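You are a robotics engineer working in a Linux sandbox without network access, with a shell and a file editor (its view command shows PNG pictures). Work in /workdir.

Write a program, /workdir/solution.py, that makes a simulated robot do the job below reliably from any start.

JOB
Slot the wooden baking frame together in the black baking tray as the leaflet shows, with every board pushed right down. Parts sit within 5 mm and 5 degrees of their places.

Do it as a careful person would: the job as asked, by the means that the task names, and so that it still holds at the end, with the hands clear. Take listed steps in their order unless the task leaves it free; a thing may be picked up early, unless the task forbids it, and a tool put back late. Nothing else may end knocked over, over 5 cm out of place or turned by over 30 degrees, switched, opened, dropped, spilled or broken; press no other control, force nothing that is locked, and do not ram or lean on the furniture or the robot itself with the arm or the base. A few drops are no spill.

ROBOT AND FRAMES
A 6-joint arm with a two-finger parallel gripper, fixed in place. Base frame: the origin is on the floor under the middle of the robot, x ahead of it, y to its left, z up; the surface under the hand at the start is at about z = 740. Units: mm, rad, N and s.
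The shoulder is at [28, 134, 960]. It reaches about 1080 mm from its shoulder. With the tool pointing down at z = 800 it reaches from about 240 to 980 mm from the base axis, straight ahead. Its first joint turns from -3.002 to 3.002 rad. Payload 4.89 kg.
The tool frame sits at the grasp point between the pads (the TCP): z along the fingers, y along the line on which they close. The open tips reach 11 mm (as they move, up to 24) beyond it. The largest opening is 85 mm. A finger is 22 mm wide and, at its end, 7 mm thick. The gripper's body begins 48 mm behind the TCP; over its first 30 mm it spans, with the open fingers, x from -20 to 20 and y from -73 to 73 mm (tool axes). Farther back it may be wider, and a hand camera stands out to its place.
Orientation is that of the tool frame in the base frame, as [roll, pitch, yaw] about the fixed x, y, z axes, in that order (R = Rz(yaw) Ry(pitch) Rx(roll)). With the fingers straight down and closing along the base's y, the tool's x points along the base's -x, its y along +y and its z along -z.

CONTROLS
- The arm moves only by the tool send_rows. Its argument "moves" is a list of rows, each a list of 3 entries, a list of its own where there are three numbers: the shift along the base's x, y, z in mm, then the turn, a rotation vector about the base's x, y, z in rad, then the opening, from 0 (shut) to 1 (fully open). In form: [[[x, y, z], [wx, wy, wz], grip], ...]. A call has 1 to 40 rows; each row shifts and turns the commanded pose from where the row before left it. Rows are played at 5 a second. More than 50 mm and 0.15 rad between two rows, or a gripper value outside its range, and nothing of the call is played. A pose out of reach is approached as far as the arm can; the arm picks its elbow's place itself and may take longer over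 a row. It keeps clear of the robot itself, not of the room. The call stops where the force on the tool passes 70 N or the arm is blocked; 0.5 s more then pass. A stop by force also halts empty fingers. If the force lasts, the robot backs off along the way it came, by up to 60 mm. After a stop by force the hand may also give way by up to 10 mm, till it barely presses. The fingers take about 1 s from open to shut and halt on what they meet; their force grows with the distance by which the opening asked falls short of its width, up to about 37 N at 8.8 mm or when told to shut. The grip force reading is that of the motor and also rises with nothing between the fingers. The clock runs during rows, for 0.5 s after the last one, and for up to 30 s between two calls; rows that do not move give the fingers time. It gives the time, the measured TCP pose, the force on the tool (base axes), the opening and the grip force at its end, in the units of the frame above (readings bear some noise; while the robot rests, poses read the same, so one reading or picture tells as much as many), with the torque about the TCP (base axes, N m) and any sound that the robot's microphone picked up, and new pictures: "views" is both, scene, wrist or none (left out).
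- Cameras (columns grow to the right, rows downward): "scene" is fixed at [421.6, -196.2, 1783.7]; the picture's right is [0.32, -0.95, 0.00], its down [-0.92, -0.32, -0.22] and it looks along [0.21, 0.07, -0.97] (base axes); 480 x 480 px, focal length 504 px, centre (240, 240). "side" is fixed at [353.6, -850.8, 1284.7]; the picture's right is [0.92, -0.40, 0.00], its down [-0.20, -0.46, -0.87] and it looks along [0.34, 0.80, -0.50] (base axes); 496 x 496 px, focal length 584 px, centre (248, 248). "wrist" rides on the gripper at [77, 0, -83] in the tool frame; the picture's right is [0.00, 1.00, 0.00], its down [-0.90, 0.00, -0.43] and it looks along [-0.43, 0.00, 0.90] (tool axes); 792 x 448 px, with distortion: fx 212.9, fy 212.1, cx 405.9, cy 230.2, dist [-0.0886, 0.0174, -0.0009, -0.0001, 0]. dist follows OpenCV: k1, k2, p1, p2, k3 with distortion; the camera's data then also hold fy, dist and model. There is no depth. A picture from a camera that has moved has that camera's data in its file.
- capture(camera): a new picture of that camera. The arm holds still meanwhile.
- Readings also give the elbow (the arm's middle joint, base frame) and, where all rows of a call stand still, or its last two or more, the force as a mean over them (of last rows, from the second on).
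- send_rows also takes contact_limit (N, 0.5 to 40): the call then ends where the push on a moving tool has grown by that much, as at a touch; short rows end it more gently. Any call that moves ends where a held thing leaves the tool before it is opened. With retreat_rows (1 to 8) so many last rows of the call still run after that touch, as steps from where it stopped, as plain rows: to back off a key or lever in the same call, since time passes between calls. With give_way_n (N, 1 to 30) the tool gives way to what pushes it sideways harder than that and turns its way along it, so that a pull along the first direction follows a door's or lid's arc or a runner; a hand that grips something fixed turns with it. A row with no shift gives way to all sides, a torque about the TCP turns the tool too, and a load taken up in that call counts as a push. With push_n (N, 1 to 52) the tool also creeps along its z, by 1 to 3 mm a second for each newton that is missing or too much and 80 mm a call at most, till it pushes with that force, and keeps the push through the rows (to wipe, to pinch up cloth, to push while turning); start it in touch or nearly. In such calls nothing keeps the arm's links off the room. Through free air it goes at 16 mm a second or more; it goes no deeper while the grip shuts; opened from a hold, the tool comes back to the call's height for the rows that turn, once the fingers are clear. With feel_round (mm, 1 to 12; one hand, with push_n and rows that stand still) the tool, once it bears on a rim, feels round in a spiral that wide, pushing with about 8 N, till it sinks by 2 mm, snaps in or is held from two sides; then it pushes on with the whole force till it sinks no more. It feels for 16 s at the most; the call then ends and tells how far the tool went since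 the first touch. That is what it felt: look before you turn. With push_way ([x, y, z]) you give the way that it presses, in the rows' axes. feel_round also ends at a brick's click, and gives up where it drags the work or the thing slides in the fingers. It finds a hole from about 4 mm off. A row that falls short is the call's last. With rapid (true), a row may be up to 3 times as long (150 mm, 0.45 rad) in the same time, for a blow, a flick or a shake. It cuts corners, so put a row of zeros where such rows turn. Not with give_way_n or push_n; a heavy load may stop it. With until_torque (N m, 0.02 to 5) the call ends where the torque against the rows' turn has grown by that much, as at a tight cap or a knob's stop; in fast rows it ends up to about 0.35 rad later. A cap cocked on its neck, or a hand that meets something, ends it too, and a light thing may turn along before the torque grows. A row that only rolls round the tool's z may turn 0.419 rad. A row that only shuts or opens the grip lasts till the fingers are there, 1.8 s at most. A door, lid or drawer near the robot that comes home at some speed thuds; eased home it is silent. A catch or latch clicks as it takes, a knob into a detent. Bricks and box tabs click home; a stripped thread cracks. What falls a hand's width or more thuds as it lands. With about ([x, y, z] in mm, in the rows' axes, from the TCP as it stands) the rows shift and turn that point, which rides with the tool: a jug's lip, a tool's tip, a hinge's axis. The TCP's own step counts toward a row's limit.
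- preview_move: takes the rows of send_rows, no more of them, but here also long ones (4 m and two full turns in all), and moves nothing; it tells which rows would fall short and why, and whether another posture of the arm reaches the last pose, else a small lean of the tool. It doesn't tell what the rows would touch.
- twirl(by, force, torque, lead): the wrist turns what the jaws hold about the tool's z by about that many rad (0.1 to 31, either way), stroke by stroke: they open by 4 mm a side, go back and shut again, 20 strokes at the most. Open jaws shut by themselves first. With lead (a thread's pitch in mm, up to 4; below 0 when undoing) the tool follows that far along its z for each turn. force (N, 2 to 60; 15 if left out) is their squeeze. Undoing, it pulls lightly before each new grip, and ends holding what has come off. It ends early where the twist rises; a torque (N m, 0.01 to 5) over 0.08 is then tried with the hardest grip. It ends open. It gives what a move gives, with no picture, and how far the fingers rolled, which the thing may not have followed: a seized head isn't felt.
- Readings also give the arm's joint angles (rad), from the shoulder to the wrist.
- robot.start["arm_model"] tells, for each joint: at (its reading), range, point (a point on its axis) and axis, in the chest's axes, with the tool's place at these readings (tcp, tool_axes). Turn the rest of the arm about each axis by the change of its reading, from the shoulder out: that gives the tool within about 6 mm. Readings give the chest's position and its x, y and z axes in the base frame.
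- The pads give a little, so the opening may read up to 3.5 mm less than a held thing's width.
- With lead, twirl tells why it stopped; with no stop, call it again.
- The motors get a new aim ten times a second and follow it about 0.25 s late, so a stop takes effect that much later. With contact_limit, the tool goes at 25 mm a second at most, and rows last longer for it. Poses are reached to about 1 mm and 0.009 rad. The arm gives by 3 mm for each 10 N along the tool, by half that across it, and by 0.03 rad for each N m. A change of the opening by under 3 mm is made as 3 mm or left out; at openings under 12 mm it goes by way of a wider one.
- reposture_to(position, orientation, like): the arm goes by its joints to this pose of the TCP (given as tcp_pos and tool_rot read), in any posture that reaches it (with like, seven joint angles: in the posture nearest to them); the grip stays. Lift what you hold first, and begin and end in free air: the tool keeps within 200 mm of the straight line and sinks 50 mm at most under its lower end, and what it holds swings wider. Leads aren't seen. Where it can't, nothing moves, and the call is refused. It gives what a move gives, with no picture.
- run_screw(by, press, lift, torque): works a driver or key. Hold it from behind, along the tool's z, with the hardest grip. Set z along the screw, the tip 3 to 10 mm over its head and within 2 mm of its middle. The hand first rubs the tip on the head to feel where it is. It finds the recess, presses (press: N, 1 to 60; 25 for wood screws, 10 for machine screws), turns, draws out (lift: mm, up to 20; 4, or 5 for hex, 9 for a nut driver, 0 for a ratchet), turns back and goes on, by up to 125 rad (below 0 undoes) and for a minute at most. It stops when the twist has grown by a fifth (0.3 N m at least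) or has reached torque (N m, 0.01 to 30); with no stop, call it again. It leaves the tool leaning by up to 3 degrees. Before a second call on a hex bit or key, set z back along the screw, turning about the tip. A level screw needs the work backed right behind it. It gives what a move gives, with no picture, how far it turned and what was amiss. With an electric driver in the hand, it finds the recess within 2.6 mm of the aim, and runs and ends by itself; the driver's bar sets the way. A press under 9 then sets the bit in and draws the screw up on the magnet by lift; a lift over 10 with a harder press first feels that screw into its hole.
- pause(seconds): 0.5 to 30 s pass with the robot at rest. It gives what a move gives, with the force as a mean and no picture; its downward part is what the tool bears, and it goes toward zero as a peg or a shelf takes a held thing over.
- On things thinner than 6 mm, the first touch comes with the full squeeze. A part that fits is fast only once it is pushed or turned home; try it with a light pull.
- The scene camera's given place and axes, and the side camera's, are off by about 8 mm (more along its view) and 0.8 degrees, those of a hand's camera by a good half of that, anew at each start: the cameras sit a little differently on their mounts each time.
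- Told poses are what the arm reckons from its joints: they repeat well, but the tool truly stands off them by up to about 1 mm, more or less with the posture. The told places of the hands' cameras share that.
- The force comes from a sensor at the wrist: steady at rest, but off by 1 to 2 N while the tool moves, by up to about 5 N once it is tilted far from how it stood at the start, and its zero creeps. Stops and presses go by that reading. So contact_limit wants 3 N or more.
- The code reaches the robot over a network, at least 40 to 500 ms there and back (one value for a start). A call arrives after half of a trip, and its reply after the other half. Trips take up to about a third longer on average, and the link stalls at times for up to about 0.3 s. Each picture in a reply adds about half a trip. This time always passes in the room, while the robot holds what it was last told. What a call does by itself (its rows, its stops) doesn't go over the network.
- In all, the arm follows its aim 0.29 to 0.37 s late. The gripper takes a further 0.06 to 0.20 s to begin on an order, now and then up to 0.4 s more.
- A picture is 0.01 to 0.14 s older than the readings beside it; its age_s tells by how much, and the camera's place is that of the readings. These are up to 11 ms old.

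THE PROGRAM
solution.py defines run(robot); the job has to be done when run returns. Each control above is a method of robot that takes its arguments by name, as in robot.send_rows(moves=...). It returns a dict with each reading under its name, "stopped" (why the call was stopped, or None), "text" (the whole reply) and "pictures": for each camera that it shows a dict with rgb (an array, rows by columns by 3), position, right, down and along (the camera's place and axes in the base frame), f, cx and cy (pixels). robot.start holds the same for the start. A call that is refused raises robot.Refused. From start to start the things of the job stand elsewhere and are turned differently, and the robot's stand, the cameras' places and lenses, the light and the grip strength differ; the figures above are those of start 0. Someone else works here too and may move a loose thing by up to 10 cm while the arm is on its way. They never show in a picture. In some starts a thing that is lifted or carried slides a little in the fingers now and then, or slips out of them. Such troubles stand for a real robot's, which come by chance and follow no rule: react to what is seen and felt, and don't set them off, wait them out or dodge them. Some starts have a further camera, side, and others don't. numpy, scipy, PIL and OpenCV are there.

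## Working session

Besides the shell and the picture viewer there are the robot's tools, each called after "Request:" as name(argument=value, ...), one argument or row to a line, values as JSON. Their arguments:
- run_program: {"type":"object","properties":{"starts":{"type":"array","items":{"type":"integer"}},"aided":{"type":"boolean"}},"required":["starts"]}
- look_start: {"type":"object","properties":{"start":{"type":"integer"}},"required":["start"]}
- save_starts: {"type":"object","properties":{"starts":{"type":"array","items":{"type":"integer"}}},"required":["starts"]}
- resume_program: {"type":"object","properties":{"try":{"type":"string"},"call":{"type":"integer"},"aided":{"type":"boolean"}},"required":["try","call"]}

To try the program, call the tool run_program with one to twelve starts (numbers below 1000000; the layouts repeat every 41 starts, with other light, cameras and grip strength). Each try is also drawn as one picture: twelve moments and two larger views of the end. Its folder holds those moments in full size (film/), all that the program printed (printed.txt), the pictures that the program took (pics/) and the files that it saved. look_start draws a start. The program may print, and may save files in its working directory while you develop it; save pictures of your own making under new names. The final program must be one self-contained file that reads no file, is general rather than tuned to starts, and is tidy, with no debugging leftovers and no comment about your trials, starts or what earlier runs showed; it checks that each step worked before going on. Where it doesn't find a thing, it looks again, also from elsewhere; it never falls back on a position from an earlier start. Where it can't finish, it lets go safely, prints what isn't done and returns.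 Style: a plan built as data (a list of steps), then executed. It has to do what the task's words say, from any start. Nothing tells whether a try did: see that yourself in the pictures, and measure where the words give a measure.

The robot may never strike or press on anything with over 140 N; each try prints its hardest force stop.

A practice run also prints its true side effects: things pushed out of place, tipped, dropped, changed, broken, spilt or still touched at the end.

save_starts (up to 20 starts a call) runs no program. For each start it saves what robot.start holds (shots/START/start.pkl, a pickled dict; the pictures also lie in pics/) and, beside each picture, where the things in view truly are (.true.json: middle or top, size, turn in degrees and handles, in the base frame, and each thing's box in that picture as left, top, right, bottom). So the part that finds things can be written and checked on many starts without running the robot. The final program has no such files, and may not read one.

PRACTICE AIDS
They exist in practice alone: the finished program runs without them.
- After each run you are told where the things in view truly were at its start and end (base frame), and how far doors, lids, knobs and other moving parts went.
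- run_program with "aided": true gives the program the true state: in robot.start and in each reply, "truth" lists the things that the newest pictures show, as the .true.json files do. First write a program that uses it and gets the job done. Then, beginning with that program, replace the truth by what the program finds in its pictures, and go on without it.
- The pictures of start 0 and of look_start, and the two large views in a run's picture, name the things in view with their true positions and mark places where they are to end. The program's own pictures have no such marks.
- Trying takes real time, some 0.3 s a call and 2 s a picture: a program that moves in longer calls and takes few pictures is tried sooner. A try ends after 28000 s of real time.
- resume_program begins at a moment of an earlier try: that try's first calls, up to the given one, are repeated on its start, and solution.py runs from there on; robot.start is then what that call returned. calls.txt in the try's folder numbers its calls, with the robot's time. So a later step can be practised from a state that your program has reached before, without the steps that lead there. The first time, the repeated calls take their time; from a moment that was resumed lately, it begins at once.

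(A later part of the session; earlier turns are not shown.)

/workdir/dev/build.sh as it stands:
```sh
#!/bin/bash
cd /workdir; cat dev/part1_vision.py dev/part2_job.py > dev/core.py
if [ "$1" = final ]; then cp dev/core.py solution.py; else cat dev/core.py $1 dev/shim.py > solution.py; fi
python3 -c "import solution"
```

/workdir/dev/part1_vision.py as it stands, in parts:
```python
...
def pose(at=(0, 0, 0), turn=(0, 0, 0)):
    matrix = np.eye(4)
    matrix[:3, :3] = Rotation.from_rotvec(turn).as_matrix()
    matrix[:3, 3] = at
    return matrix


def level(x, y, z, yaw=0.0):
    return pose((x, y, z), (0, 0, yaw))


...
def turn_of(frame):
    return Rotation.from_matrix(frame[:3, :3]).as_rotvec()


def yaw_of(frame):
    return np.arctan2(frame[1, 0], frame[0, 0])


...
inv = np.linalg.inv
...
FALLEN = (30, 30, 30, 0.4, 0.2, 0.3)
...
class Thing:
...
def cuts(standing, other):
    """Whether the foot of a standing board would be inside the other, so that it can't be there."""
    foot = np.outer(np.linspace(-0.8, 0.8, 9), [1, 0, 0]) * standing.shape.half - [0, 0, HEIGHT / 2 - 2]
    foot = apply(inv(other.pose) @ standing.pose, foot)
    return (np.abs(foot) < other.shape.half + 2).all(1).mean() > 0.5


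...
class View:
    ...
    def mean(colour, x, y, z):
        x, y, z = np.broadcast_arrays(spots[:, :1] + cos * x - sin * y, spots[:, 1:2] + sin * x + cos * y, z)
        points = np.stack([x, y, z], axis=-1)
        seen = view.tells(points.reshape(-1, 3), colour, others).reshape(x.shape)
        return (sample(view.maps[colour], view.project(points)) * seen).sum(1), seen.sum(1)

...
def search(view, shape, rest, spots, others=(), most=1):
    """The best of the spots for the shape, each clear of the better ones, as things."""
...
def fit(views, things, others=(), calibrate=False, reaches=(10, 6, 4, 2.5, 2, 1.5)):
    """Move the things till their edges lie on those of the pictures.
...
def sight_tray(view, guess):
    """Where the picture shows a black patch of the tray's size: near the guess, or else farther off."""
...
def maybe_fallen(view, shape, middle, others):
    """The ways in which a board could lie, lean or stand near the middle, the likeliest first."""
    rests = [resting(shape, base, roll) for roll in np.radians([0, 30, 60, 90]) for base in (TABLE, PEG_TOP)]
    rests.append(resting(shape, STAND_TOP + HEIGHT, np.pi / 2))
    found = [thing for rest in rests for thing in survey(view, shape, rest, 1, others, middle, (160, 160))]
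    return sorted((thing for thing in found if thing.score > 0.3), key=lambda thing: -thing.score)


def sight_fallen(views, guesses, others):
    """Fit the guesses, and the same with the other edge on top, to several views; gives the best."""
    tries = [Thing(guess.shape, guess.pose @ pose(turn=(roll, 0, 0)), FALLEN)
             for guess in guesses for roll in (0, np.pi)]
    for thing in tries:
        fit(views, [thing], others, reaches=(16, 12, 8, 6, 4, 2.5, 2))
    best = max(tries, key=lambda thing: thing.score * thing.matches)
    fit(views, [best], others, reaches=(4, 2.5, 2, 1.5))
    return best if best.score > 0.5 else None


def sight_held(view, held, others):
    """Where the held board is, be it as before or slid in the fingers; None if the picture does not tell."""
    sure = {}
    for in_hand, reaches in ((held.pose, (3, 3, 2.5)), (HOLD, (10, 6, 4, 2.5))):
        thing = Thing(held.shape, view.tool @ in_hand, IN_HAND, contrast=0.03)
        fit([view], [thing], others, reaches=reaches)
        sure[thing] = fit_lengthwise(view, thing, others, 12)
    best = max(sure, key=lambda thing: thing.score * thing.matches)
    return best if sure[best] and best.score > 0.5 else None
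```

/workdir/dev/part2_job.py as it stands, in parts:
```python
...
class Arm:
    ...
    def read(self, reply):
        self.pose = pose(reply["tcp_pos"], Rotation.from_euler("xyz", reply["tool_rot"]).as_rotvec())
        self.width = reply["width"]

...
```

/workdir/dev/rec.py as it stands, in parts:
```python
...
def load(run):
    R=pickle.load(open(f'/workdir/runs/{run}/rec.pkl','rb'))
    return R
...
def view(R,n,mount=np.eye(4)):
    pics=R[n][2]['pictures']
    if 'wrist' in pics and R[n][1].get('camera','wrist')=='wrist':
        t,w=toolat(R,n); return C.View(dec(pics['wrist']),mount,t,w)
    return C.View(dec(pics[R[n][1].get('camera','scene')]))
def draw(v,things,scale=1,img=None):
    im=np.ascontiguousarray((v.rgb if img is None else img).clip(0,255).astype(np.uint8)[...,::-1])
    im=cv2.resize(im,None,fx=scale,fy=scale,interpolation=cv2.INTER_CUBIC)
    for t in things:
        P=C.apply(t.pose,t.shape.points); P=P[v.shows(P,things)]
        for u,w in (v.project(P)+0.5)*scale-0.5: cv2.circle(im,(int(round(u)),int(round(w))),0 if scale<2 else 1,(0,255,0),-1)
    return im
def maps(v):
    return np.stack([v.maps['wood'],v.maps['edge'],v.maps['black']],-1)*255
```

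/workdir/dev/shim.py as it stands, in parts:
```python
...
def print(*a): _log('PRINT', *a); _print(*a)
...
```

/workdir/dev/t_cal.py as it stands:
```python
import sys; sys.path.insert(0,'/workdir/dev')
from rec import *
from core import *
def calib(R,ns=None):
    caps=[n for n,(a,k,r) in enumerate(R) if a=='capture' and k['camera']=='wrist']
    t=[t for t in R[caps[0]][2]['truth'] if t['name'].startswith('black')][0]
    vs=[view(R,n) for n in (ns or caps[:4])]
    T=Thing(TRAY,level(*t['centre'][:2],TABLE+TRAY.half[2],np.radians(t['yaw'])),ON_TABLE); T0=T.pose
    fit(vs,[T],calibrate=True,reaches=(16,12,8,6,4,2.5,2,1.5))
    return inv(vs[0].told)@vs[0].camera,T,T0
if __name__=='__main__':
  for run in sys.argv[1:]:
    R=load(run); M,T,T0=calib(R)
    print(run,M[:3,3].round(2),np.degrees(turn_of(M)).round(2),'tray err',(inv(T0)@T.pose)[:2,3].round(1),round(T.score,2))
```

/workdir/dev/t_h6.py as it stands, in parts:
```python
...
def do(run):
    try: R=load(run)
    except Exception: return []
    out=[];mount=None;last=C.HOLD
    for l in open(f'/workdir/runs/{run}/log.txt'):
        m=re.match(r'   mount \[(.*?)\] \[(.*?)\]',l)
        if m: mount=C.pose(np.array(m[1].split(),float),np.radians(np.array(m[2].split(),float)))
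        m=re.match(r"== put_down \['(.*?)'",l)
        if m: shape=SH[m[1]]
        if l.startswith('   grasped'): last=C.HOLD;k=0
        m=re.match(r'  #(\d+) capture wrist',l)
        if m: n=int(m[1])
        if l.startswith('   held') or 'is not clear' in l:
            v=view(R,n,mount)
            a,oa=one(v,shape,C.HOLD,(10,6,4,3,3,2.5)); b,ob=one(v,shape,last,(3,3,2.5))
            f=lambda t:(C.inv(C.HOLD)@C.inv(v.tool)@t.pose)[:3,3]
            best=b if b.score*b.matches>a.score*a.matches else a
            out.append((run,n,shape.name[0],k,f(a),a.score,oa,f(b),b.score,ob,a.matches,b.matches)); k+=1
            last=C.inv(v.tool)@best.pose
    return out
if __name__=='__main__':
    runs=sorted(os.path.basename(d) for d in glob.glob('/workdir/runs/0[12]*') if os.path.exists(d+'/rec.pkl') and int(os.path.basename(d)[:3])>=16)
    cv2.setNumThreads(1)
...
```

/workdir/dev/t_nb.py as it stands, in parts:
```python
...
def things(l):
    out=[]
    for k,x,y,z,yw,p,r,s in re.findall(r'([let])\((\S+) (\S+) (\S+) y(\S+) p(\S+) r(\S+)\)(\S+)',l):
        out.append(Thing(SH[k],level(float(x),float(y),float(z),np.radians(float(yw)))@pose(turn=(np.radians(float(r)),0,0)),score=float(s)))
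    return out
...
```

Request:
run_program(
  starts=[112,113,114,115,116,117,118,119,120,121,123,124],
  aided=true,
)

```text
start 112: the program ran to its end; ended at 311 s after 144 calls; force stops 0; side effects: none; picture: runs/029_start112/film.png
truly, at the start (base frame, mm): black baking tray middle [669.0, -83.0, 748.0], turned 159.0 degrees; long board middle [711.0, 190.0, 775.0], turned 4.0 degrees; end board middle [665.0, -376.0, 775.0], turned -92.0 degrees; thin divider middle [601.0, -373.0, 775.0], turned -92.0 degrees; long board middle [715.0, 126.0, 775.0], turned 4.0 degrees; end board middle [793.0, -382.0, 775.0], turned -92.0 degrees; thin divider middle [729.0, -379.0, 775.0], turned -92.0 degrees; drying stand middle [697.0, -378.0, 751.0], turned -92.0 degrees
truly, at the end (base frame, mm): black baking tray middle [670.0, -83.0, 748.0], turned 159.0 degrees; long board middle [648.0, -139.0, 773.0], turned -20.0 degrees; end board middle [793.0, -129.0, 773.0], turned -111.0 degrees; thin divider middle [711.0, -99.0, 773.0], turned -111.0 degrees; long board middle [691.0, -27.0, 773.0], turned -20.0 degrees; end board middle [546.0, -37.0, 773.0], turned -111.0 degrees; thin divider middle [628.0, -68.0, 773.0], turned -111.0 degrees; drying stand middle [713.0, 158.0, 751.0], turned 4.0 degrees; baking frame leaflet middle [1030.0, -52.0, 873.0], turned -90.0 degrees; drying stand middle [697.0, -378.0, 751.0], turned -92.0 degrees
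measure the tray: the views of the tray do not agree
The frame stands in the tray, with every board right down.

start 113: the program ran to its end; ended at 245 s after 129 calls; force stops 0; side effects: none; picture: runs/029_start113/film.png
truly, at the start (base frame, mm): black baking tray middle [698.0, -135.0, 748.0], turned -66.0 degrees; long board middle [659.0, 191.0, 775.0], turned -11.0 degrees; end board middle [658.0, -489.0, 775.0], turned -122.0 degrees; thin divider middle [604.0, -455.0, 775.0], turned -122.0 degrees; long board middle [646.0, 129.0, 775.0], turned -11.0 degrees; end board middle [766.0, -558.0, 775.0], turned -122.0 degrees; thin divider middle [712.0, -523.0, 775.0], turned -122.0 degrees; drying stand middle [685.0, -506.0, 751.0], turned -122.0 degrees
truly, at the end (base frame, mm): black baking tray middle [698.0, -135.0, 748.0], turned -66.0 degrees; long board middle [643.0, -159.0, 773.0], turned -66.0 degrees; end board middle [752.0, -256.0, 773.0], turned -156.0 degrees; thin divider middle [717.0, -175.0, 773.0], turned -156.0 degrees; long board middle [753.0, -111.0, 773.0], turned -66.0 degrees; end board middle [644.0, -14.0, 773.0], turned -156.0 degrees; thin divider middle [680.0, -94.0, 773.0], turned -156.0 degrees; baking frame leaflet middle [1004.0, -248.0, 873.0], turned -87.0 degrees; drying stand middle [653.0, 160.0, 751.0], turned -11.0 degrees; drying stand middle [685.0, -506.0, 751.0], turned -122.0 degrees
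The frame stands in the tray, with every board right down.

start 114: the program ran to its end; ended at 405 s after 212 calls; force stops 0; side effects: none; picture: runs/029_start114/film.png
truly, at the start (base frame, mm): black baking tray middle [671.0, -170.0, 748.0], turned 58.0 degrees; long board middle [656.0, 162.0, 775.0], turned 10.0 degrees; end board middle [713.0, -548.0, 775.0], turned -93.0 degrees; thin divider middle [649.0, -545.0, 775.0], turned -93.0 degrees; long board middle [667.0, 99.0, 775.0], turned 10.0 degrees; end board middle [841.0, -554.0, 775.0], turned -93.0 degrees; thin divider middle [777.0, -551.0, 775.0], turned -93.0 degrees
truly, at the end (base frame, mm): black baking tray middle [671.0, -170.0, 748.0], turned 58.0 degrees; long board middle [619.0, -139.0, 773.0], turned 58.0 degrees; end board middle [600.0, -282.0, 773.0], turned -32.0 degrees; thin divider middle [646.0, -208.0, 773.0], turned 148.0 degrees; long board middle [721.0, -203.0, 773.0], turned 58.0 degrees; end board middle [741.0, -59.0, 773.0], turned -32.0 degrees; thin divider middle [694.0, -134.0, 773.0], turned -32.0 degrees; baking frame leaflet middle [958.0, -167.0, 873.0], turned -89.0 degrees; drying stand middle [661.0, 131.0, 751.0], turned 10.0 degrees; drying stand middle [744.0, -550.0, 751.0], turned -93.0 degrees
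slot in the second divider: the thin divider has slipped out of the fingers
slot in the second divider: the arm does not get to its place
slot in the second divider: the thin divider is not under the hand
slot in the second divider: the arm does not get to its place
slot in the second divider: the thin divider does not go right down
slot in the second divider: the thin divider does not go right down
The frame stands in the tray, with every board right down.

start 115: the program ran to its end; ended at 283 s after 140 calls; force stops 0; side effects: none; picture: runs/029_start115/film.png
truly, at the start (base frame, mm): black baking tray middle [712.0, -9.0, 748.0], turned 81.0 degrees; long board middle [719.0, 312.0, 775.0], turned 8.0 degrees; end board middle [687.0, -403.0, 775.0], turned -75.0 degrees; thin divider middle [626.0, -420.0, 775.0], turned -75.0 degrees; long board middle [728.0, 249.0, 775.0], turned 8.0 degrees; end board middle [811.0, -369.0, 775.0], turned -75.0 degrees; thin divider middle [749.0, -386.0, 775.0], turned -75.0 degrees; drying stand middle [724.0, 281.0, 751.0], turned 8.0 degrees
truly, at the end (base frame, mm): black baking tray middle [712.0, -9.0, 748.0], turned 81.0 degrees; long board middle [653.0, -1.0, 773.0], turned 81.0 degrees; end board middle [691.0, -139.0, 773.0], turned -8.0 degrees; thin divider middle [705.0, -53.0, 773.0], turned -7.0 degrees; long board middle [772.0, -17.0, 773.0], turned 81.0 degrees; end board middle [734.0, 121.0, 773.0], turned -8.0 degrees; thin divider middle [719.0, 34.0, 773.0], turned -8.0 degrees; baking frame leaflet middle [1020.0, -79.0, 873.0], turned -87.0 degrees; drying stand middle [724.0, 281.0, 751.0], turned 8.0 degrees; drying stand middle [719.0, -394.0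, 751.0], turned -75.0 degrees
The frame stands in the tray, with every board right down.

start 116: the program ran to its end; ended at 304 s after 150 calls; force stops 0; side effects: none; picture: runs/029_start116/film.png
truly, at the start (base frame, mm): black baking tray middle [618.0, -200.0, 748.0], turned 162.0 degrees; long board middle [695.0, 146.0, 775.0], turned -4.0 degrees; end board middle [645.0, -478.0, 775.0], turned -127.0 degrees; thin divider middle [594.0, -439.0, 775.0], turned -127.0 degrees; long board middle [690.0, 82.0, 775.0], turned -4.0 degrees; end board middle [747.0, -555.0, 775.0], turned -127.0 degrees; thin divider middle [696.0, -516.0, 775.0], turned -127.0 degrees; drying stand middle [692.0, 114.0, 751.0], turned -4.0 degrees
truly, at the end (base frame, mm): black baking tray middle [618.0, -200.0, 748.0], turned 162.0 degrees; long board middle [600.0, -258.0, 773.0], turned -18.0 degrees; end board middle [744.0, -242.0, 773.0], turned -108.0 degrees; thin divider middle [661.0, -215.0, 773.0], turned -108.0 degrees; long board middle [637.0, -144.0, 773.0], turned -18.0 degrees; end board middle [493.0, -159.0, 773.0], turned -108.0 degrees; thin divider middle [577.0, -187.0, 773.0], turned -108.0 degrees; drying stand middle [692.0, 114.0, 751.0], turned -4.0 degrees; baking frame leaflet middle [954.0, -293.0, 873.0], turned -90.0 degrees; drying stand middle [662.0, -490.0, 751.0], turned -127.0 degrees
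slot in the second divider: the thin divider has slipped out of the fingers
The frame stands in the tray, with every board right down.

start 117: the program ran to its end; ended at 308 s after 148 calls; force stops 0; side effects: none; picture: runs/029_start117/film.png
truly, at the start (base frame, mm): black baking tray middle [703.0, -209.0, 748.0], turned -78.0 degrees; long board middle [736.0, 97.0, 775.0], turned -13.0 degrees; end board middle [729.0, -543.0, 775.0], turned -107.0 degrees; thin divider middle [668.0, -524.0, 775.0], turned -107.0 degrees; long board middle [722.0, 35.0, 775.0], turned -13.0 degrees; end board middle [852.0, -580.0, 775.0], turned -107.0 degrees; thin divider middle [790.0, -561.0, 775.0], turned -107.0 degrees; drying stand middle [729.0, 66.0, 751.0], turned -13.0 degrees
truly, at the end (base frame, mm): black baking tray middle [703.0, -209.0, 748.0], turned -78.0 degrees; long board middle [644.0, -223.0, 773.0], turned -78.0 degrees; end board middle [676.0, -81.0, 773.0], turned -168.0 degrees; thin divider middle [712.0, -254.0, 773.0], turned -168.0 degrees; long board middle [762.0, -198.0, 773.0], turned -78.0 degrees; end board middle [730.0, -340.0, 773.0], turned -168.0 degrees; thin divider middle [695.0, -168.0, 773.0], turned -168.0 degrees; baking frame leaflet middle [1058.0, -190.0, 873.0], turned -90.0 degrees; drying stand middle [729.0, 66.0, 751.0], turned -13.0 degrees; drying stand middle [759.0, -551.0, 751.0], turned -107.0 degrees
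The frame stands in the tray, with every board right down.

start 118: the program ran to its end; ended at 301 s after 148 calls; force stops 0; side effects: none; picture: runs/029_start118/film.png
truly, at the start (base frame, mm): black baking tray middle [671.0, -77.0, 748.0], turned -110.0 degrees; long board middle [678.0, 249.0, 775.0], turned 2.0 degrees; end board middle [766.0, -388.0, 775.0], turned -102.0 degrees; thin divider middle [704.0, -375.0, 775.0], turned -102.0 degrees; long board middle [680.0, 185.0, 775.0], turned 2.0 degrees; end board middle [891.0, -416.0, 775.0], turned -102.0 degrees; thin divider middle [829.0, -402.0, 775.0], turned -102.0 degrees
truly, at the end (base frame, mm): black baking tray middle [671.0, -77.0, 748.0], turned -110.0 degrees; long board middle [615.0, -58.0, 773.0], turned 70.0 degrees; end board middle [627.0, -202.0, 773.0], turned -20.0 degrees; thin divider middle [657.0, -120.0, 773.0], turned -19.0 degrees; long board middle [729.0, -98.0, 773.0], turned 70.0 degrees; end board middle [716.0, 46.0, 773.0], turned -20.0 degrees; thin divider middle [687.0, -37.0, 773.0], turned -20.0 degrees; baking frame leaflet middle [1022.0, -87.0, 873.0], turned -85.0 degrees; drying stand middle [679.0, 217.0, 751.0], turned 2.0 degrees; drying stand middle [795.0, -395.0, 751.0], turned -102.0 degrees
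slot in the second divider: the tray is not where it was
The frame stands in the tray, with every board right down.

start 119: the program ran to its end; ended at 307 s after 144 calls; force stops 0; side effects: none; picture: runs/029_start119/film.png
truly, at the start (base frame, mm): black baking tray middle [720.0, -53.0, 748.0], turned 66.0 degrees; long board middle [804.0, 287.0, 775.0], turned 0.0 degrees; end board middle [809.0, -387.0, 775.0], turned -80.0 degrees; thin divider middle [746.0, -398.0, 775.0], turned -80.0 degrees; long board middle [804.0, 223.0, 775.0], turned 0.0 degrees; end board middle [935.0, -366.0, 775.0], turned -80.0 degrees; thin divider middle [872.0, -376.0, 775.0], turned -80.0 degrees
truly, at the end (base frame, mm): black baking tray middle [720.0, -53.0, 748.0], turned 66.0 degrees; long board middle [666.0, -29.0, 773.0], turned 66.0 degrees; end board middle [667.0, -174.0, 773.0], turned -24.0 degrees; thin divider middle [703.0, -94.0, 773.0], turned -24.0 degrees; long board middle [776.0, -79.0, 773.0], turned 66.0 degrees; end board middle [775.0, 67.0, 773.0], turned -24.0 degrees; thin divider middle [739.0, -14.0, 773.0], turned -24.0 degrees; baking frame leaflet middle [1071.0, -15.0, 873.0], turned -89.0 degrees; drying stand middle [840.0, -383.0, 751.0], turned -80.0 degrees; drying stand middle [804.0, 255.0, 751.0], turned 1.0 degrees
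The frame stands in the tray, with every board right down.

start 120: the program ran to its end; ended at 340 s after 140 calls; force stops 0; side effects: none; picture: runs/029_start120/film.png
truly, at the start (base frame, mm): black baking tray middle [612.0, -187.0, 748.0], turned 97.0 degrees; long board middle [588.0, 137.0, 775.0], turned -9.0 degrees; end board middle [673.0, -516.0, 775.0], turned -100.0 degrees; thin divider middle [610.0, -505.0, 775.0], turned -100.0 degrees; long board middle [577.0, 74.0, 775.0], turned -9.0 degrees; end board middle [800.0, -537.0, 775.0], turned -100.0 degrees; thin divider middle [737.0, -527.0, 775.0], turned -100.0 degrees
truly, at the end (base frame, mm): black baking tray middle [612.0, -187.0, 748.0], turned 97.0 degrees; long board middle [553.0, -194.0, 773.0], turned -83.0 degrees; end board middle [629.0, -317.0, 773.0], turned -173.0 degrees; thin divider middle [618.0, -230.0, 773.0], turned -172.0 degrees; long board middle [672.0, -178.0, 773.0], turned -83.0 degrees; end board middle [596.0, -55.0, 773.0], turned -173.0 degrees; thin divider middle [607.0, -143.0, 773.0], turned -173.0 degrees; baking frame leaflet middle [916.0, -208.0, 873.0], turned -94.0 degrees; drying stand middle [582.0, 105.0, 751.0], turned -9.0 degrees; drying stand middle [706.0, -521.0, 751.0], turned -100.0 degrees
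The frame stands in the tray, with every board right down.

start 121: the program ran to its end; ended at 299 s after 135 calls; force stops 0; side effects: none; picture: runs/029_start121/film.png
truly, at the start (base frame, mm): black baking tray middle [709.0, -51.0, 748.0], turned -17.0 degrees; long board middle [756.0, 251.0, 775.0], turned 17.0 degrees; end board middle [659.0, -440.0, 775.0], turned -85.0 degrees; thin divider middle [596.0, -446.0, 775.0], turned -85.0 degrees; long board middle [774.0, 190.0, 775.0], turned 17.0 degrees; end board middle [787.0, -430.0, 775.0], turned -85.0 degrees; thin divider middle [723.0, -435.0, 775.0], turned -85.0 degrees
truly, at the end (base frame, mm): black baking tray middle [709.0, -51.0, 748.0], turned -17.0 degrees; long board middle [692.0, -107.0, 773.0], turned -17.0 degrees; end board middle [836.0, -88.0, 773.0], turned -107.0 degrees; thin divider middle [752.0, -62.0, 773.0], turned -108.0 degrees; long board middle [728.0, 8.0, 773.0], turned -17.0 degrees; end board middle [584.0, -10.0, 773.0], turned -107.0 degrees; thin divider middle [668.0, -37.0, 773.0], turned -107.0 degrees; drying stand middle [765.0, 221.0, 751.0], turned 17.0 degrees; baking frame leaflet middle [1058.0, -152.0, 873.0], turned -91.0 degrees
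The frame stands in the tray, with every board right down.

start 123: the program ran to its end; ended at 280 s after 138 calls; force stops 0; side effects: none; picture: runs/029_start123/film.png
truly, at the start (base frame, mm): black baking tray middle [719.0, -71.0, 748.0], turned 171.0 degrees; long board middle [715.0, 264.0, 775.0], turned -10.0 degrees; end board middle [614.0, -374.0, 775.0], turned -90.0 degrees; thin divider middle [550.0, -374.0, 775.0], turned -90.0 degrees; long board middle [704.0, 201.0, 775.0], turned -10.0 degrees; end board middle [742.0, -373.0, 775.0], turned -90.0 degrees; thin divider middle [678.0, -374.0, 775.0], turned -90.0 degrees; drying stand middle [646.0, -374.0, 751.0], turned -90.0 degrees
truly, at the end (base frame, mm): black baking tray middle [719.0, -71.0, 748.0], turned 171.0 degrees; long board middle [711.0, -131.0, 773.0], turned -8.0 degrees; end board middle [850.0, -91.0, 773.0], turned -98.0 degrees; thin divider middle [763.0, -78.0, 773.0], turned -98.0 degrees; long board middle [728.0, -12.0, 773.0], turned -8.0 degrees; end board middle [589.0, -52.0, 773.0], turned -99.0 degrees; thin divider middle [676.0, -65.0, 773.0], turned -98.0 degrees; drying stand middle [710.0, 233.0, 751.0], turned -10.0 degrees; baking frame leaflet middle [1021.0, -123.0, 873.0], turned -93.0 degrees; drying stand middle [646.0, -374.0, 751.0], turned -90.0 degrees
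The frame stands in the tray, with every board right down.

start 124: the program ran to its end; ended at 296 s after 149 calls; force stops 0; side effects: none; picture: runs/029_start124/film.png
truly, at the start (base frame, mm): black baking tray middle [714.0, -110.0, 748.0], turned 172.0 degrees; long board middle [770.0, 116.0, 775.0], turned 0.0 degrees; end board middle [742.0, -509.0, 775.0], turned -126.0 degrees; thin divider middle [690.0, -471.0, 775.0], turned -126.0 degrees; long board middle [770.0, 52.0, 775.0], turned 0.0 degrees; end board middle [845.0, -585.0, 775.0], turned -126.0 degrees; thin divider middle [793.0, -547.0, 775.0], turned -126.0 degrees; drying stand middle [770.0, 84.0, 751.0], turned 0.0 degrees
truly, at the end (base frame, mm): black baking tray middle [714.0, -110.0, 748.0], turned 172.0 degrees; long board middle [708.0, -169.0, 773.0], turned -8.0 degrees; end board middle [846.0, -128.0, 773.0], turned -98.0 degrees; thin divider middle [760.0, -115.0, 773.0], turned -98.0 degrees; long board middle [724.0, -50.0, 773.0], turned -8.0 degrees; end board middle [585.0, -90.0, 773.0], turned -98.0 degrees; thin divider middle [672.0, -103.0, 773.0], turned -98.0 degrees; drying stand middle [770.0, 84.0, 751.0], turned 0.0 degrees; baking frame leaflet middle [1065.0, -299.0, 873.0], turned -88.0 degrees
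The frame stands in the tray, with every board right down.
```

```bash
cd /workdir; L=$(grep -n "has slipped" runs/029_start114/log.txt | head -1 | cut -d: -f1); tail -n +$((L-12)) runs/029_start114/log.txt | grep -v "capture\|sight_again 0.0s$\|== lower\|== take_by\|== fetch\|maybe_fallen" | sed "s/{'contact_limit': \([0-9]*\)}/cl\1/; s/the force on the tool changed.*//; s/dryin([^)]*) *//g; s/ [pr]-\?0\.[0-9]*//g; s/PRINT [^:]*:/!/" | cut -c1-150 | head -135
```

```text
  #130 t247 n2 d[0.7, 0.0, 0.0]  -> [582.4, -541.3, 833.3] F [0.3, -0.5, 0.3] w 38.5  
  #131 t248 n2 d[-0.9, 0.0, 0.0]  -> [580.9, -541.6, 833.3] F [1.0, 0.2, 0.5] w 38.5  
  #132 t249 n2 d[0.6, 0.6, 0.0]  -> [581.5, -540.8, 833.5] F [1.0, 0.0, 0.0] w 38.5  
  #133 t252 n11 d[0.0, -0.0, -41.0] cl6 -> [581.5, -541.2, 792.1] F [0.8, 0.1, -0.4] w 38.5  
  #134 t254 n4 d[0.0, 0.0, 0.0]  -> [581.5, -541.2, 792.1] F [1.0, 0.1, -0.4] w 8.8  
   grasped (581.5 -541.0 774.8 y87.04)
  #135 t258 n16 d[68.3, -2.3, 0.0] cl8 -> [650.2, -543.7, 792.0] F [-0.6, -0.7, 0.6] w 8.8  
  #136 t259 n4 d[0.0, 0.0, 25.0]  -> [650.2, -543.4, 816.9] F [0.3, -0.8, -0.8] w 8.8  
== put_down ['thin divider']
  #137 t261 n19 d[0.3, 336.9, 77.2]  -> [650.1, -538.0, 894.4] F [0.5, 0.3, 0.2] w 0.0 STOP in row 5: the held thing left the tool; the commanded pose
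  #138 t263 n4 d[0.0, 0.0, 0.0]  -> [650.1, -538.0, 894.4] F [0.5, -0.1, -0.4] w 38.0  
  #139 t265 n7 d[-0.3, 0.1, 41.0]  -> [650.2, -537.9, 935.3] F [0.3, 0.0, -0.2] w 38.0  
! the thin divider has slipped out of the fingers
  #140 t266 n3 d[-2.2, -77.1, 24.6]  -> [647.3, -615.1, 960.2] F [0.2, 0.1, 0.1] w 38.0  
     TRUTH thin (649 -544 775 y-93 t0)
   sight_standing 0.7s t(649.2 -542.9 775.3 y87.30)0.95
  #142 t272 n15 d[83.2, 45.3, -60.0]  -> [731.0, -569.2, 899.6] F [0.8, -0.8, 0.1] w 38.0  
  #144 t274 n5 d[4.8, 119.9, 0.0]  -> [735.0, -449.4, 899.7] F [0.1, -0.5, -0.1] w 38.0  
   sight_fallen 0.4s t(651.8 -503.7 774.9 y87.04 p3.61 r1.44)0.55
== stand_up ['thin divider']
  #146 t279 n19 d[-163.2, 601.0, 250.0]  -> [572.3, 152.4, 1149.2] F [0.8, -0.9, -0.6] w 38.0  
   patch (595.3 293.3 744.5 y15.00 r90.00) -165.0 1
== lay_flat ['thin divider', '']
   pinch w22 [ 676.5 -428.6  817. ] [-0.69  0.08 -0.72]
  #148 t287 n20 d[132.3, -583.2, -273.4]  -> [695.3, -394.5, 910.0] F [0.6, -0.3, 0.1] w 30.0  ['out of reach, approached as far as the arm can: row 1
  #149 t288 n10 d[9.3, -37.4, -63.4] cl10 -> [695.1, -396.9, 905.0] F [0.8, 0.5, 0.0] w 30.0  ['out of reach, approached as far as the arm can: row 2 
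! the arm does not get to its place
  #150 t292 n17 d[-39.3, -29.9, 55.0]  -> [655.2, -426.9, 959.4] F [0.8, 0.4, 0.1] w 38.0  
   sight_standing 0.7s t(649.3 -542.3 775.0 y87.46)0.94
  #152 t298 n15 d[75.3, -112.1, -60.0]  -> [731.3, -538.2, 899.5] F [-0.3, -0.1, -0.3] w 38.0  
  #154 t300 n5 d[7.2, 119.8, 0.0]  -> [738.3, -418.7, 899.6] F [0.4, -0.8, -0.2] w 38.0  
   sight_fallen 0.4s t(654.0 -482.7 773.6 y87.14 r-3.48)0.56
  #156 t304 n17 d[-87.9, -64.2, -67.6]  -> [650.5, -483.4, 832.1] F [0.6, -0.1, 0.0] w 38.0  
! the thin divider is not under the hand
  #158 t307 n7 d[-0.2, -76.3, 127.6]  -> [650.0, -559.9, 959.9] F [0.6, 0.4, -0.3] w 38.0  
   sight_standing 0.5s t(649.3 -542.2 775.1 y87.35)0.98
  #160 t313 n15 d[70.4, -37.4, -60.0]  -> [720.4, -597.2, 899.6] F [-0.6, -0.2, 0.1] w 38.0  
  #162 t315 n5 d[13.1, 112.9, 0.0]  -> [734.0, -484.4, 899.5] F [-0.2, -0.5, 0.1] w 38.0  
   sight_fallen 0.2s t(649.6 -541.5 774.2 y87.23 p1.62)0.82
== stand_up ['thin divider']
  #164 t320 n19 d[-161.2, 635.4, 250.0]  -> [572.4, 151.3, 1149.4] F [0.6, -0.1, -0.1] w 38.0  
   patch (563.3 261.3 744.5 y0.00 r90.00) 180.0 1
== lay_flat ['thin divider', '']
   pinch w22 [ 674.9 -464.9  813.2] [-0.7   0.05 -0.71]
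  #166 t327 n20 d[131.3, -618.4, -277.7]  -> [691.6, -412.9, 916.4] F [0.9, -0.1, -0.5] w 30.0  ['out of reach, approached as far as the arm can: row 
  #167 t328 n12 d[12.1, -54.2, -74.1] cl10 -> [691.4, -415.1, 912.7] F [1.0, -0.6, 0.2] w 30.0  ['out of reach, approached as far as the arm can: row 
! the arm does not get to its place
  #168 t332 n17 d[-38.1, -49.5, 47.3]  -> [652.5, -464.4, 960.4] F [0.5, -0.1, -0.1] w 38.0  
   sight_standing 0.7s t(649.5 -542.6 774.9 y87.31)0.95
  #170 t338 n15 d[76.8, -119.1, -60.0]  -> [729.1, -583.9, 899.9] F [0.5, 0.3, -0.6] w 38.0  
  #172 t340 n5 d[4.8, 119.9, 0.0]  -> [733.9, -463.3, 899.7] F [0.1, -0.8, -0.2] w 38.0  
   sight_fallen 0.4s t(650.5 -513.5 775.0 y87.07 p4.04)0.72
  #174 t344 n17 d[-84.0, -53.8, -66.1]  -> [650.2, -517.3, 834.0] F [0.9, -0.1, 0.3] w 38.0  
  #176 t346 n5 d[-1.0, -20.1, -1.4] cl10 -> [648.7, -537.4, 832.6] F [0.6, -0.9, 0.0] w 38.0  
  #177 t348 n2 d[1.3, 0.0, 0.0]  -> [650.1, -537.3, 832.6] F [0.8, 0.0, -0.1] w 38.0  
  #178 t350 n11 d[-0.4, 2.9, -40.9] cl6 -> [650.7, -535.2, 792.4] F [0.5, -0.3, 0.4] w 38.0  
  #179 t352 n4 d[0.0, 0.0, 0.0]  -> [650.6, -535.2, 792.5] F [0.2, -0.4, 0.5] w 8.8  
   grasped (649.5 -533.5 773.6 y87.11 p4.03)
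  #180 t354 n4 d[0.0, 0.0, 25.0]  -> [650.6, -535.0, 816.8] F [0.4, 0.3, -0.4] w 8.8  
== put_down ['thin divider']
  #181 t359 n23 d[0.5, 328.4, 78.4]  -> [650.8, -206.4, 895.0] F [0.7, 0.7, -1.3] w 8.8  
     TRUTH thin (642 -201 874 y148 t2)
   held (-10.1 1.4 -0.8 y0.05) 0.8
   tray (671.5 -168.1 747.8 y58.46) 1.0 l(0.2 -1.3 -0.4 y-0.44)0.74 l(-0.5 -2.1 -0.2 y-0.34)0.91 e(-2.1 -0.1 0.2 y-0.74)0.82 e(-0.7 -0.1 -0.2 y-0.77)0
  #183 t361 n4 d[7.3, -6.6, -37.2]  -> [658.1, -213.6, 858.6] F [0.8, 0.1, -1.0] w 8.8  
     TRUTH thin (649 -208 838 y148 t2)
   held (-10.0 1.8 -0.9 y0.05) 0.84
  #185 t362 n2 d[-0.2, -0.4, 0.0]  -> [658.1, -213.6, 858.7] F [0.7, 0.1, -0.9] w 8.8  
  #186 t364 n2 d[-1.0, 0.0, -0.8]  -> [656.6, -213.5, 857.2] F [0.9, -0.3, -1.2] w 8.8  
  #187 t364 n2 d[0.0, 0.0, 0.7]  -> [656.5, -213.4, 857.9] F [0.4, -0.1, -1.3] w 8.8  
  #188 t366 n2 d[0.6, 0.0, 0.0]  -> [657.4, -214.0, 857.8] F [0.4, -0.3, -0.3] w 8.8  
  #189 t369 n18 d[0.0, 0.0, -61.0] cl6 -> [657.7, -213.6, 817.1] F [1.0, -0.5, -2.2] w 8.8 STOP in row 14: 
  #190 t371 n9 d[-0.6, 0.3, -20.2] cl14 -> [658.1, -214.0, 814.5] F [-0.1, 0.9, 0.9] w 8.8 STOP in row 6: 
  #191 t373 n10 d[0.0, 0.0, 43.4]  -> [657.7, -213.3, 857.4] F [0.2, 0.3, -0.6] w 8.8  
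! the thin divider does not go right down
== put_down ['thin divider']
  #192 t375 n4 d[-8.5, 7.5, 37.1]  -> [648.5, -206.2, 894.5] F [1.0, -0.4, -0.8] w 8.8  
     TRUTH end b(600 -281 773 y-32 t0) long (620 -138 773 y58 t0) long (722 -202 773 y58 t0) thin (640 -201 875 y148 t4) thin (695 -132 773 y-32 t0)
   held (-8.8 1.6 2.7 y0.06) 0.88
   tray (671.8 -168.2 747.8 y58.49) 0.97 l(0.4 0.7 -0.4 y-0.96)0.78 l(-0.8 -0.4 -0.1 y-0.75)0.94 e(-2.1 0.2 0.3 y-0.81)0.82 e(2.0 0.2 -0.2 y-0.94)0.68
  #194 t377 n4 d[6.0, -3.3, -40.7]  -> [654.9, -209.4, 853.9] F [1.2, 0.1, -0.2] w 8.8  
     TRUTH thin (646 -204 834 y148 t4)
   held (-8.7 1.8 2.5 y0.04) 0.82
  #196 t378 n2 d[-0.2, -0.2, 0.2]  -> [654.9, -209.5, 854.1] F [1.1, 0.0, -0.3] w 8.8  
  #197 t381 n18 d[0.0, 0.0, -61.0] cl6 -> [654.0, -209.6, 821.6] F [0.6, -0.2, 1.4] w 8.8 STOP in row 12: 
  #198 t383 n12 d[1.4, -0.4, -28.1] cl14 -> [654.8, -209.9, 820.6] F [0.4, 0.2, 0.1] w 8.8 STOP in row 5: 
  #199 t385 n8 d[0.0, 0.0, 33.9]  -> [654.4, -209.6, 854.6] F [0.0, 0.3, -1.1] w 8.8  
! the thin divider does not go right down
== put_down ['thin divider']
  #200 t386 n4 d[-6.8, 4.4, 40.5]  -> [647.6, -205.1, 895.3] F [0.9, 0.0, -0.7] w 8.8  
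     TRUTH end b(601 -281 773 y-32 t0) long (621 -137 773 y58 t0) long (722 -201 773 y58 t0) thin (639 -200 876 y148 t0) thin (695 -133 773 y-32 t0)
   held (-10.6 1.5 -0.4 y-0.03) 0.81
   tray (671.5 -168.0 747.8 y58.46) 0.99 l(1.5 0.0 -0.3 y-0.85)0.80 l(-0.0 -0.5 0.0 y-0.73)0.91 e(-2.1 -0.3 0.4 y-0.72)0.83 e(1.4 0.0 -0.2 y-0.85)0.67
  #202 t388 n4 d[7.6, -7.8, -37.6]  -> [655.6, -212.4, 857.8] F [0.9, 0.0, -0.2] w 8.8  
     TRUTH thin (647 -207 839 y148 t0)
   held (-10.3 1.5 -0.5 y-0.09) 0.82
  #204 t390 n2 d[-0.2, 0.2, 0.1]  -> [655.6, -212.4, 858.0] F [0.8, -0.1, -0.5] w 8.8  
  #205 t391 n2 d[0.0, -0.7, 0.0]  -> [655.0, -213.2, 857.7] F [0.1, 0.4, 0.1] w 8.8  
  #206 t394 n18 d[0.0, 0.0, -61.0] cl6 -> [655.9, -213.2, 818.6] F [1.5, 1.0, 0.0] w 8.8 STOP in row 13: 
  #207 t397 n10 d[-0.5, 0.1, -22.1] cl14 -> [654.8, -213.4, 796.9] F [0.6, 0.1, -0.4] w 8.8  
  #208 t399 n11 d[0.0, 0.0, -13.0] cl10 -> [654.7, -213.5, 791.9] F [0.9, 0.3, 0.6] w 8.8 STOP in row 9: 
  #209 t401 n4 d[0.0, 0.0, 0.0]  -> [654.7, -213.5, 791.9] F [0.6, 0.2, 0.5] w 38.5  
  #210 t403 n7 d[61.1, 18.3, 108.1]  -> [715.3, -194.8, 899.2] F [0.5, -0.2, -0.2] w 38.5  
     TRUTH end b(600 -282 773 y-32 t0) end b(741 -59 773 y-32 t1) long (619 -139 773 y58 t0) long (721 -203 773 y58 t0) thin (646 -208 773 y148 t0) th
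   tray (671.8 -168.2 747.8 y58.45) 0.99 l(-0.8 0.6 -0.4 y-0.83)0.84 l(-2.3 0.2 -0.2 y-0.82)0.78 e(-1.9 1.4 0.2 y-0.76)0.82 e(1.8 1.4 -0.2 y-0.79)0.79
  #212 t405 n3 d[0.0, 0.0, 50.0]  -> [715.2, -195.2, 949.8] F [0.4, 0.1, -1.0] w 38.5  
PRINT The frame stands in the tray, with every board right down.
```

```bash
cd /workdir/dev; cat t_loose.py | head -50; grep mount ../runs/029_start114/log.txt; cat > t.py <<'E'
from rec import *
R=load('029_start114')
v=view(R,141)
cv2.imwrite('t.png',np.vstack([draw(v,[]),draw(v,[],img=maps(v))]))
E
python3 t.py
```

```text
import sys; sys.path.insert(0,'/workdir/dev')
from t_cal import *
SH={'long ':LONG,'end b':END,'thin ':DIVIDER}
S=pickle.load(open('/workdir/dev/loose.pkl','rb')); E={}; rng=np.random.default_rng(0)
for s in S:
    v=View(dec(s['pic']),s['M'],s['tool'],s['w']); t=s['t']; sh=SH[t['name'][:5]]
    P=level(*t['centre'],np.radians(t['yaw'])); hover=s['tool'][2,3]<850
    if hover:
        th=Thing(sh,P@level(*rng.normal(0,[6,1]),0)); fit([v],[th]); ok=fit_lengthwise(v,th,[],30)
    else:
        th=sight(v,Thing(sh,P@level(*rng.normal(0,[12,6]),0,rng.normal(0,.03)))); ok=True
    if th is None: print(s['run'],s['n'],sh.name,'NONE'); continue
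    e=(inv(P)@th.pose)[:3,3]; E.setdefault((sh.name,hover),[]).append([*e,th.score,th.margin])
    if abs(e[0])>2.3 or abs(e[1])>2 or th.score<.65 or th.margin<8: print(s['run'],s['n'],sh.name[:4],hover,e.round(1),'%.2f %.0f'%(th.score,th.margin))
for k,e in E.items(): e=np.array(e); print(k,len(e),e.mean(0).round(2),e.std(0).round(2))
   mount [-0.93 -1.6   2.9 ] [0.34 0.39 0.  ] tray (671.9 -167.9 747.8 y58.44 p0.00 r-0.00) 1.0 scene [-7. 19.  0.]
```

View /workdir/dev/t.png

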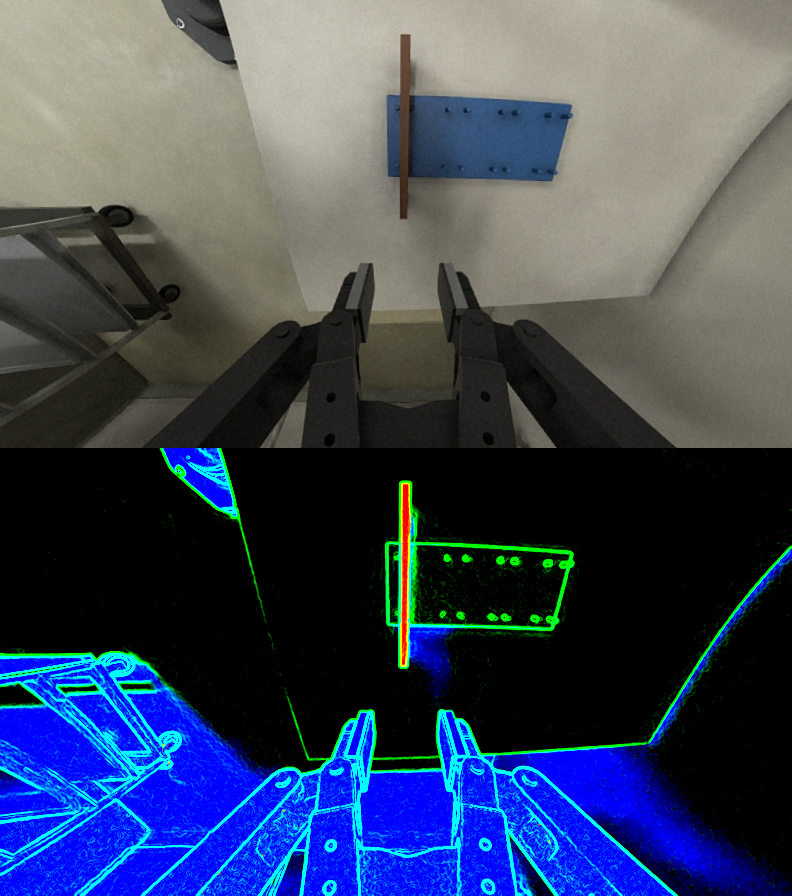

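```bash
cd /workdir/dev; cat > t_riv.py <<'E'
from rec import *
import re,glob,os
from multiprocessing import Pool
SH={'l':C.LONG,'e':C.END,'t':C.DIVIDER}
pat=re.compile(r'([let])\((\S+) (\S+) (\S+) y(\S+) p(\S+) r(\S+)\)(\S+)')
def do(run):
    out=[];mount=None;caps=[];st=[];R=None;truth=''
    for l in open(f'/workdir/runs/{run}/log.txt'):
        m=re.match(r'   mount \[(.*?)\] \[(.*?)\]',l)
        if m: mount=C.pose(np.array(m[1].split(),float),np.radians(np.array(m[2].split(),float)))
        m=re.match(r'  #(\d+) capture wrist',l)
        if m: caps.append(int(m[1]))
        if l.startswith('   sight_standing') or (l.startswith('   sight_again') and pat.search(l)):
            st=[(g[0],*map(float,g[1:])) for g in pat.findall(l)]
        if l.startswith('   sight_fallen') and pat.search(l) and st:
            g=pat.findall(l)[0]; shape=SH[g[0]]; fx,fy=float(g[1]),float(g[2])
            R=R or load(run)
            views=[view(R,n,mount) for n in caps[-3:]]
            standing=[C.Thing(SH[s[0]],C.level(s[1],s[2],s[3],np.radians(s[4])),score=s[7]) for s in st]
            gs=C.maybe_fallen(views[0],shape,np.array([fx,fy]),standing)
            if not gs: continue
            f=C.sight_fallen(views,gs,standing)
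            if not f: continue
            for r in standing:
                if C.cuts(r,f):
                    rest=[o for o in standing if o is not r]; s0=r.score;f0=f.score
                    C.fit(views,[r],rest,reaches=(4,2.5,2,1.5)); C.fit(views,[f],rest,reaches=(4,2.5,2,1.5))
                    tr=[t for n in caps[-3:] for t in R[n][2].get('truth',[]) if t['name'][:4] in('long','end ','thin')]
                    t=min(tr,key=lambda t:np.hypot(t['centre'][0]-r.pose[0,3],t['centre'][1]-r.pose[1,3])) if tr else None
                    out.append('%s %d stand %s %.2f>%.2f/%d %s | fallen %.2f>%.2f/%d %s up%.2f | %s'%(run,caps[-3],r.shape.name[0],s0,r.score,r.matches,r.pose[:3,3].round(),f0,f.score,f.matches,f.pose[:3,3].round(),f.pose[2,2],t and (t['centre'],t['tilt'])))
    return out
if __name__=='__main__':
    runs=sorted(os.path.basename(d) for d in glob.glob('/workdir/runs/0[12]*') if os.path.exists(d+'/rec.pkl') and 'sight_fallen' in open(d+'/log.txt').read())
    cv2.setNumThreads(1)
    with Pool(2) as p: print(len(runs)); print('\n'.join(sum(p.map(do,runs),[])))
E
time OMP_NUM_THREADS=1 python3 t_riv.py
```

```text
40
018_start27 88 stand l 0.62>0.32/170 [585. 299. 766.] | fallen 0.92>0.90/903 [631. 369. 747.] up0.01 | ([629.0, 369.0, 747.0], 90)
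018_start29 113 stand l 0.86>0.82/779 [730.  21. 775.] | fallen 0.82>0.82/780 [730.  21. 775.] up1.00 | ([729.0, 22.0, 775.0], 0)
021_start33 190 stand t 0.81>0.08/102 [ 691. -264.  768.] | fallen 0.87>0.89/577 [ 668. -269.  748.] up-0.01 | ([669.0, -268.0, 748.0], 91)
021_start33 198 stand t 0.72>0.08/88 [ 690. -263.  768.] | fallen 0.85>0.86/582 [ 668. -269.  748.] up-0.02 | ([669.0, -268.0, 748.0], 91)
021_start33 206 stand t 0.72>0.11/76 [ 694. -267.  768.] | fallen 0.84>0.90/588 [ 668. -269.  748.] up-0.01 | ([669.0, -268.0, 748.0], 91)
021_start33 214 stand t 0.79>0.08/99 [ 693. -267.  769.] | fallen 0.82>0.88/562 [ 668. -269.  748.] up-0.02 | ([669.0, -268.0, 748.0], 91)
021_start33 222 stand t 0.79>0.12/106 [ 694. -267.  768.] | fallen 0.80>0.86/582 [ 668. -269.  748.] up-0.01 | ([669.0, -268.0, 748.0], 91)
021_start33 230 stand t 0.79>0.06/78 [ 694. -267.  768.] | fallen 0.84>0.84/571 [ 668. -269.  748.] up-0.01 | ([669.0, -268.0, 748.0], 91)
021_start33 238 stand t 0.79>0.08/92 [ 693. -267.  769.] | fallen 0.82>0.83/549 [ 668. -269.  748.] up-0.02 | ([669.0, -268.0, 748.0], 91)
026_start71 86 stand t 0.97>0.46/223 [ 668. -378.  775.] | fallen 0.88>0.88/427 [ 666. -377.  775.] up1.00 | ([665.0, -376.0, 775.0], 0)
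029_start114 151 stand t 0.94>0.94/280 [ 649. -543.  775.] | fallen 0.94>0.94/266 [ 649. -543.  775.] up1.00 | ([649.0, -544.0, 775.0], 0)
029_start114 159 stand t 0.98>0.96/338 [ 649. -542.  775.] | fallen 0.95>0.94/394 [ 649. -542.  775.] up1.00 | ([649.0, -544.0, 775.0], 0)
real	4m6.931s
user	7m48.151s
sys	0m8.776s
```

```bash
cd /workdir/dev; python3 - <<'E'
s=open('part1_vision.py').read()
old=s[s.index('def sight_fallen'):s.index('def sight_held')]
new='''def sight_fallen(views, guesses, others):
    """Fit the guesses, and the same with the other edge on top, to several views.

    Gives the best, unless one of the others stands in that very place and fits as well.
    """
    tries = [Thing(guess.shape, guess.pose @ pose(turn=(roll, 0, 0)), FALLEN)
             for guess in guesses for roll in (0, np.pi)]
    for thing in tries:
        fit(views, [thing], others, reaches=(16, 12, 8, 6, 4, 2.5, 2))
    best = max(tries, key=lambda thing: thing.score * thing.matches)
    rivals = [Thing(other.shape, other.pose) for other in others if cuts(other, best)]
    rest = [other for other in others if not cuts(other, best)]
    for thing in (best, *rivals):
        fit(views, [thing], rest, reaches=(4, 2.5, 2, 1.5))
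    return best if best.score > max([0.5, *(rival.score + 0.05 for rival in rivals)]) else None


'''
open('part1_vision.py','w').write(s.replace(old,new))
E
./build.sh; head -30 ../runs/029_start112/log.txt | cut -c1-200 | grep -v "^  #.* n[0-9]* d"
```

```text
  #2 capture scene
     TRUTH black(669 -83 748 y159 t0) end b(665 -376 775 y-92 t0) end b(793 -382 775 y-92 t0) long (711 190 775 y4 t0) long (715 126 775 y4 t0) thin (601 -373 775 y-92 t0) thin (729 -379 775 y-92 t0)
   found (652.6 -73.5 747.8 y-20.86 p0.00 r0.00) l(697.5 136.1 775.0 y3.18 p0.00 r0.00)0.00 l(695.3 199.5 775.0 y3.18 p0.00 r0.00)0.00 e(648.2 -370.4 775.0 y86.88 p0.00 r0.00)0.00 e(713.4 -372.3 775.0
== calibrate []
  #4 capture wrist
     TRUTH bakin(1030 -52 873 y-90 t0) dryin(697 -378 751 y-92 t0) dryin(713 158 751 y4 t0)
  #6 capture wrist
  #8 capture wrist
  #10 capture wrist
PRINT measure the tray: the views of the tray do not agree
== calibrate []
  #12 capture scene
   found (650.2 -73.3 747.8 y-21.55 p0.00 r0.00) l(697.6 136.2 775.0 y3.27 p0.00 r0.00)0.00 l(695.4 199.5 775.0 y3.22 p0.00 r0.00)0.00 e(648.4 -370.2 775.0 y86.90 p0.00 r0.00)0.00 e(713.5 -372.2 775.0
  #14 capture wrist
  #16 capture wrist
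  #18 capture wrist
  #20 capture wrist
   mount [-1.5  -0.85  9.75] [-0.57  0.13 -0.14] tray (670.2 -81.5 747.8 y-20.78 p-0.00 r0.00) 1.0 scene [20. -8.  0.]
== fetch ['long board']
```

```bash
cd /workdir/dev; cat > t_c2.py <<'E'
from rec import *
R=load('029_start112')
for ns,start in (((4,6,8,10),(652.6,-73.5,-20.86)),((14,16,18,20),(650.2,-73.3,-21.55))):
    tray=C.Thing(C.TRAY,C.level(*start[:2],747.8,np.radians(start[2])),C.ON_TABLE); views=[];spots=[]
    for n in ns:
        views.append(view(R,n)); tray.pose=C.sight_tray(views[-1],tray.pose); spots.append(tray.pose[:2,3]); print(tray.pose[:3,3].round(1),np.degrees(C.yaw_of(tray.pose)).round(1))
    tray.pose=C.level(*np.mean(spots,0),0,C.yaw_of(tray.pose))@C.TRAY_REST
    for k in range(3):
        C.fit(views,[tray],calibrate=True,reaches=C.FAR_OFF); m=C.inv(views[0].told)@views[0].camera
        print('  ',tray.pose[:3,3].round(1),np.degrees(C.yaw_of(tray.pose)).round(2),round(tray.score,2),m[:3,3].round(1),np.degrees(C.turn_of(m)).round(2))
        if k==0 and ns[0]==4: cv2.imwrite('t.png',np.vstack([np.hstack([draw(v,[tray])[:,100:700] for v in views[i:i+2]]) for i in (0,2)]))
E
python3 t_c2.py
```

```text
[668.2 -77.8 757.8] -20.7
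[666.1 -76.6 747.8] -21.3
[667.9 -84.  747.8] -21.5
[764.3 -48.3 747.8] -106.9
   [714.8 -42.3 747.8] -79.22 0.03 [ 9.9  1.6 -4. ] [-0.36 -0.27 -0.01]
   [724.8 -41.7 747.8] -80.49 0.03 [16.5  1.1 -4.8] [-0.47 -0.95 -0.34]
   [734.6 -44.9 747.8] -82.84 0.08 [27.1 -4.8 -4.9] [-0.74 -2.42 -0.82]
[667.1 -77.9 757.8] -20.9
[665.7 -77.9 747.8] -21.5
[663.8 -84.3 757.8] -20.7
[665.6 -87.5 757.8] -22.6
   [670.2 -81.5 747.8] -20.78 1.0 [-1.5 -0.8  9.7] [-0.57  0.12 -0.14]
   [670.2 -81.5 747.8] -20.77 1.0 [-1.5 -0.9  9.7] [-0.57  0.13 -0.15]
   [670.2 -81.5 747.8] -20.77 1.0 [-1.5 -0.9  9.7] [-0.57  0.13 -0.15]
```

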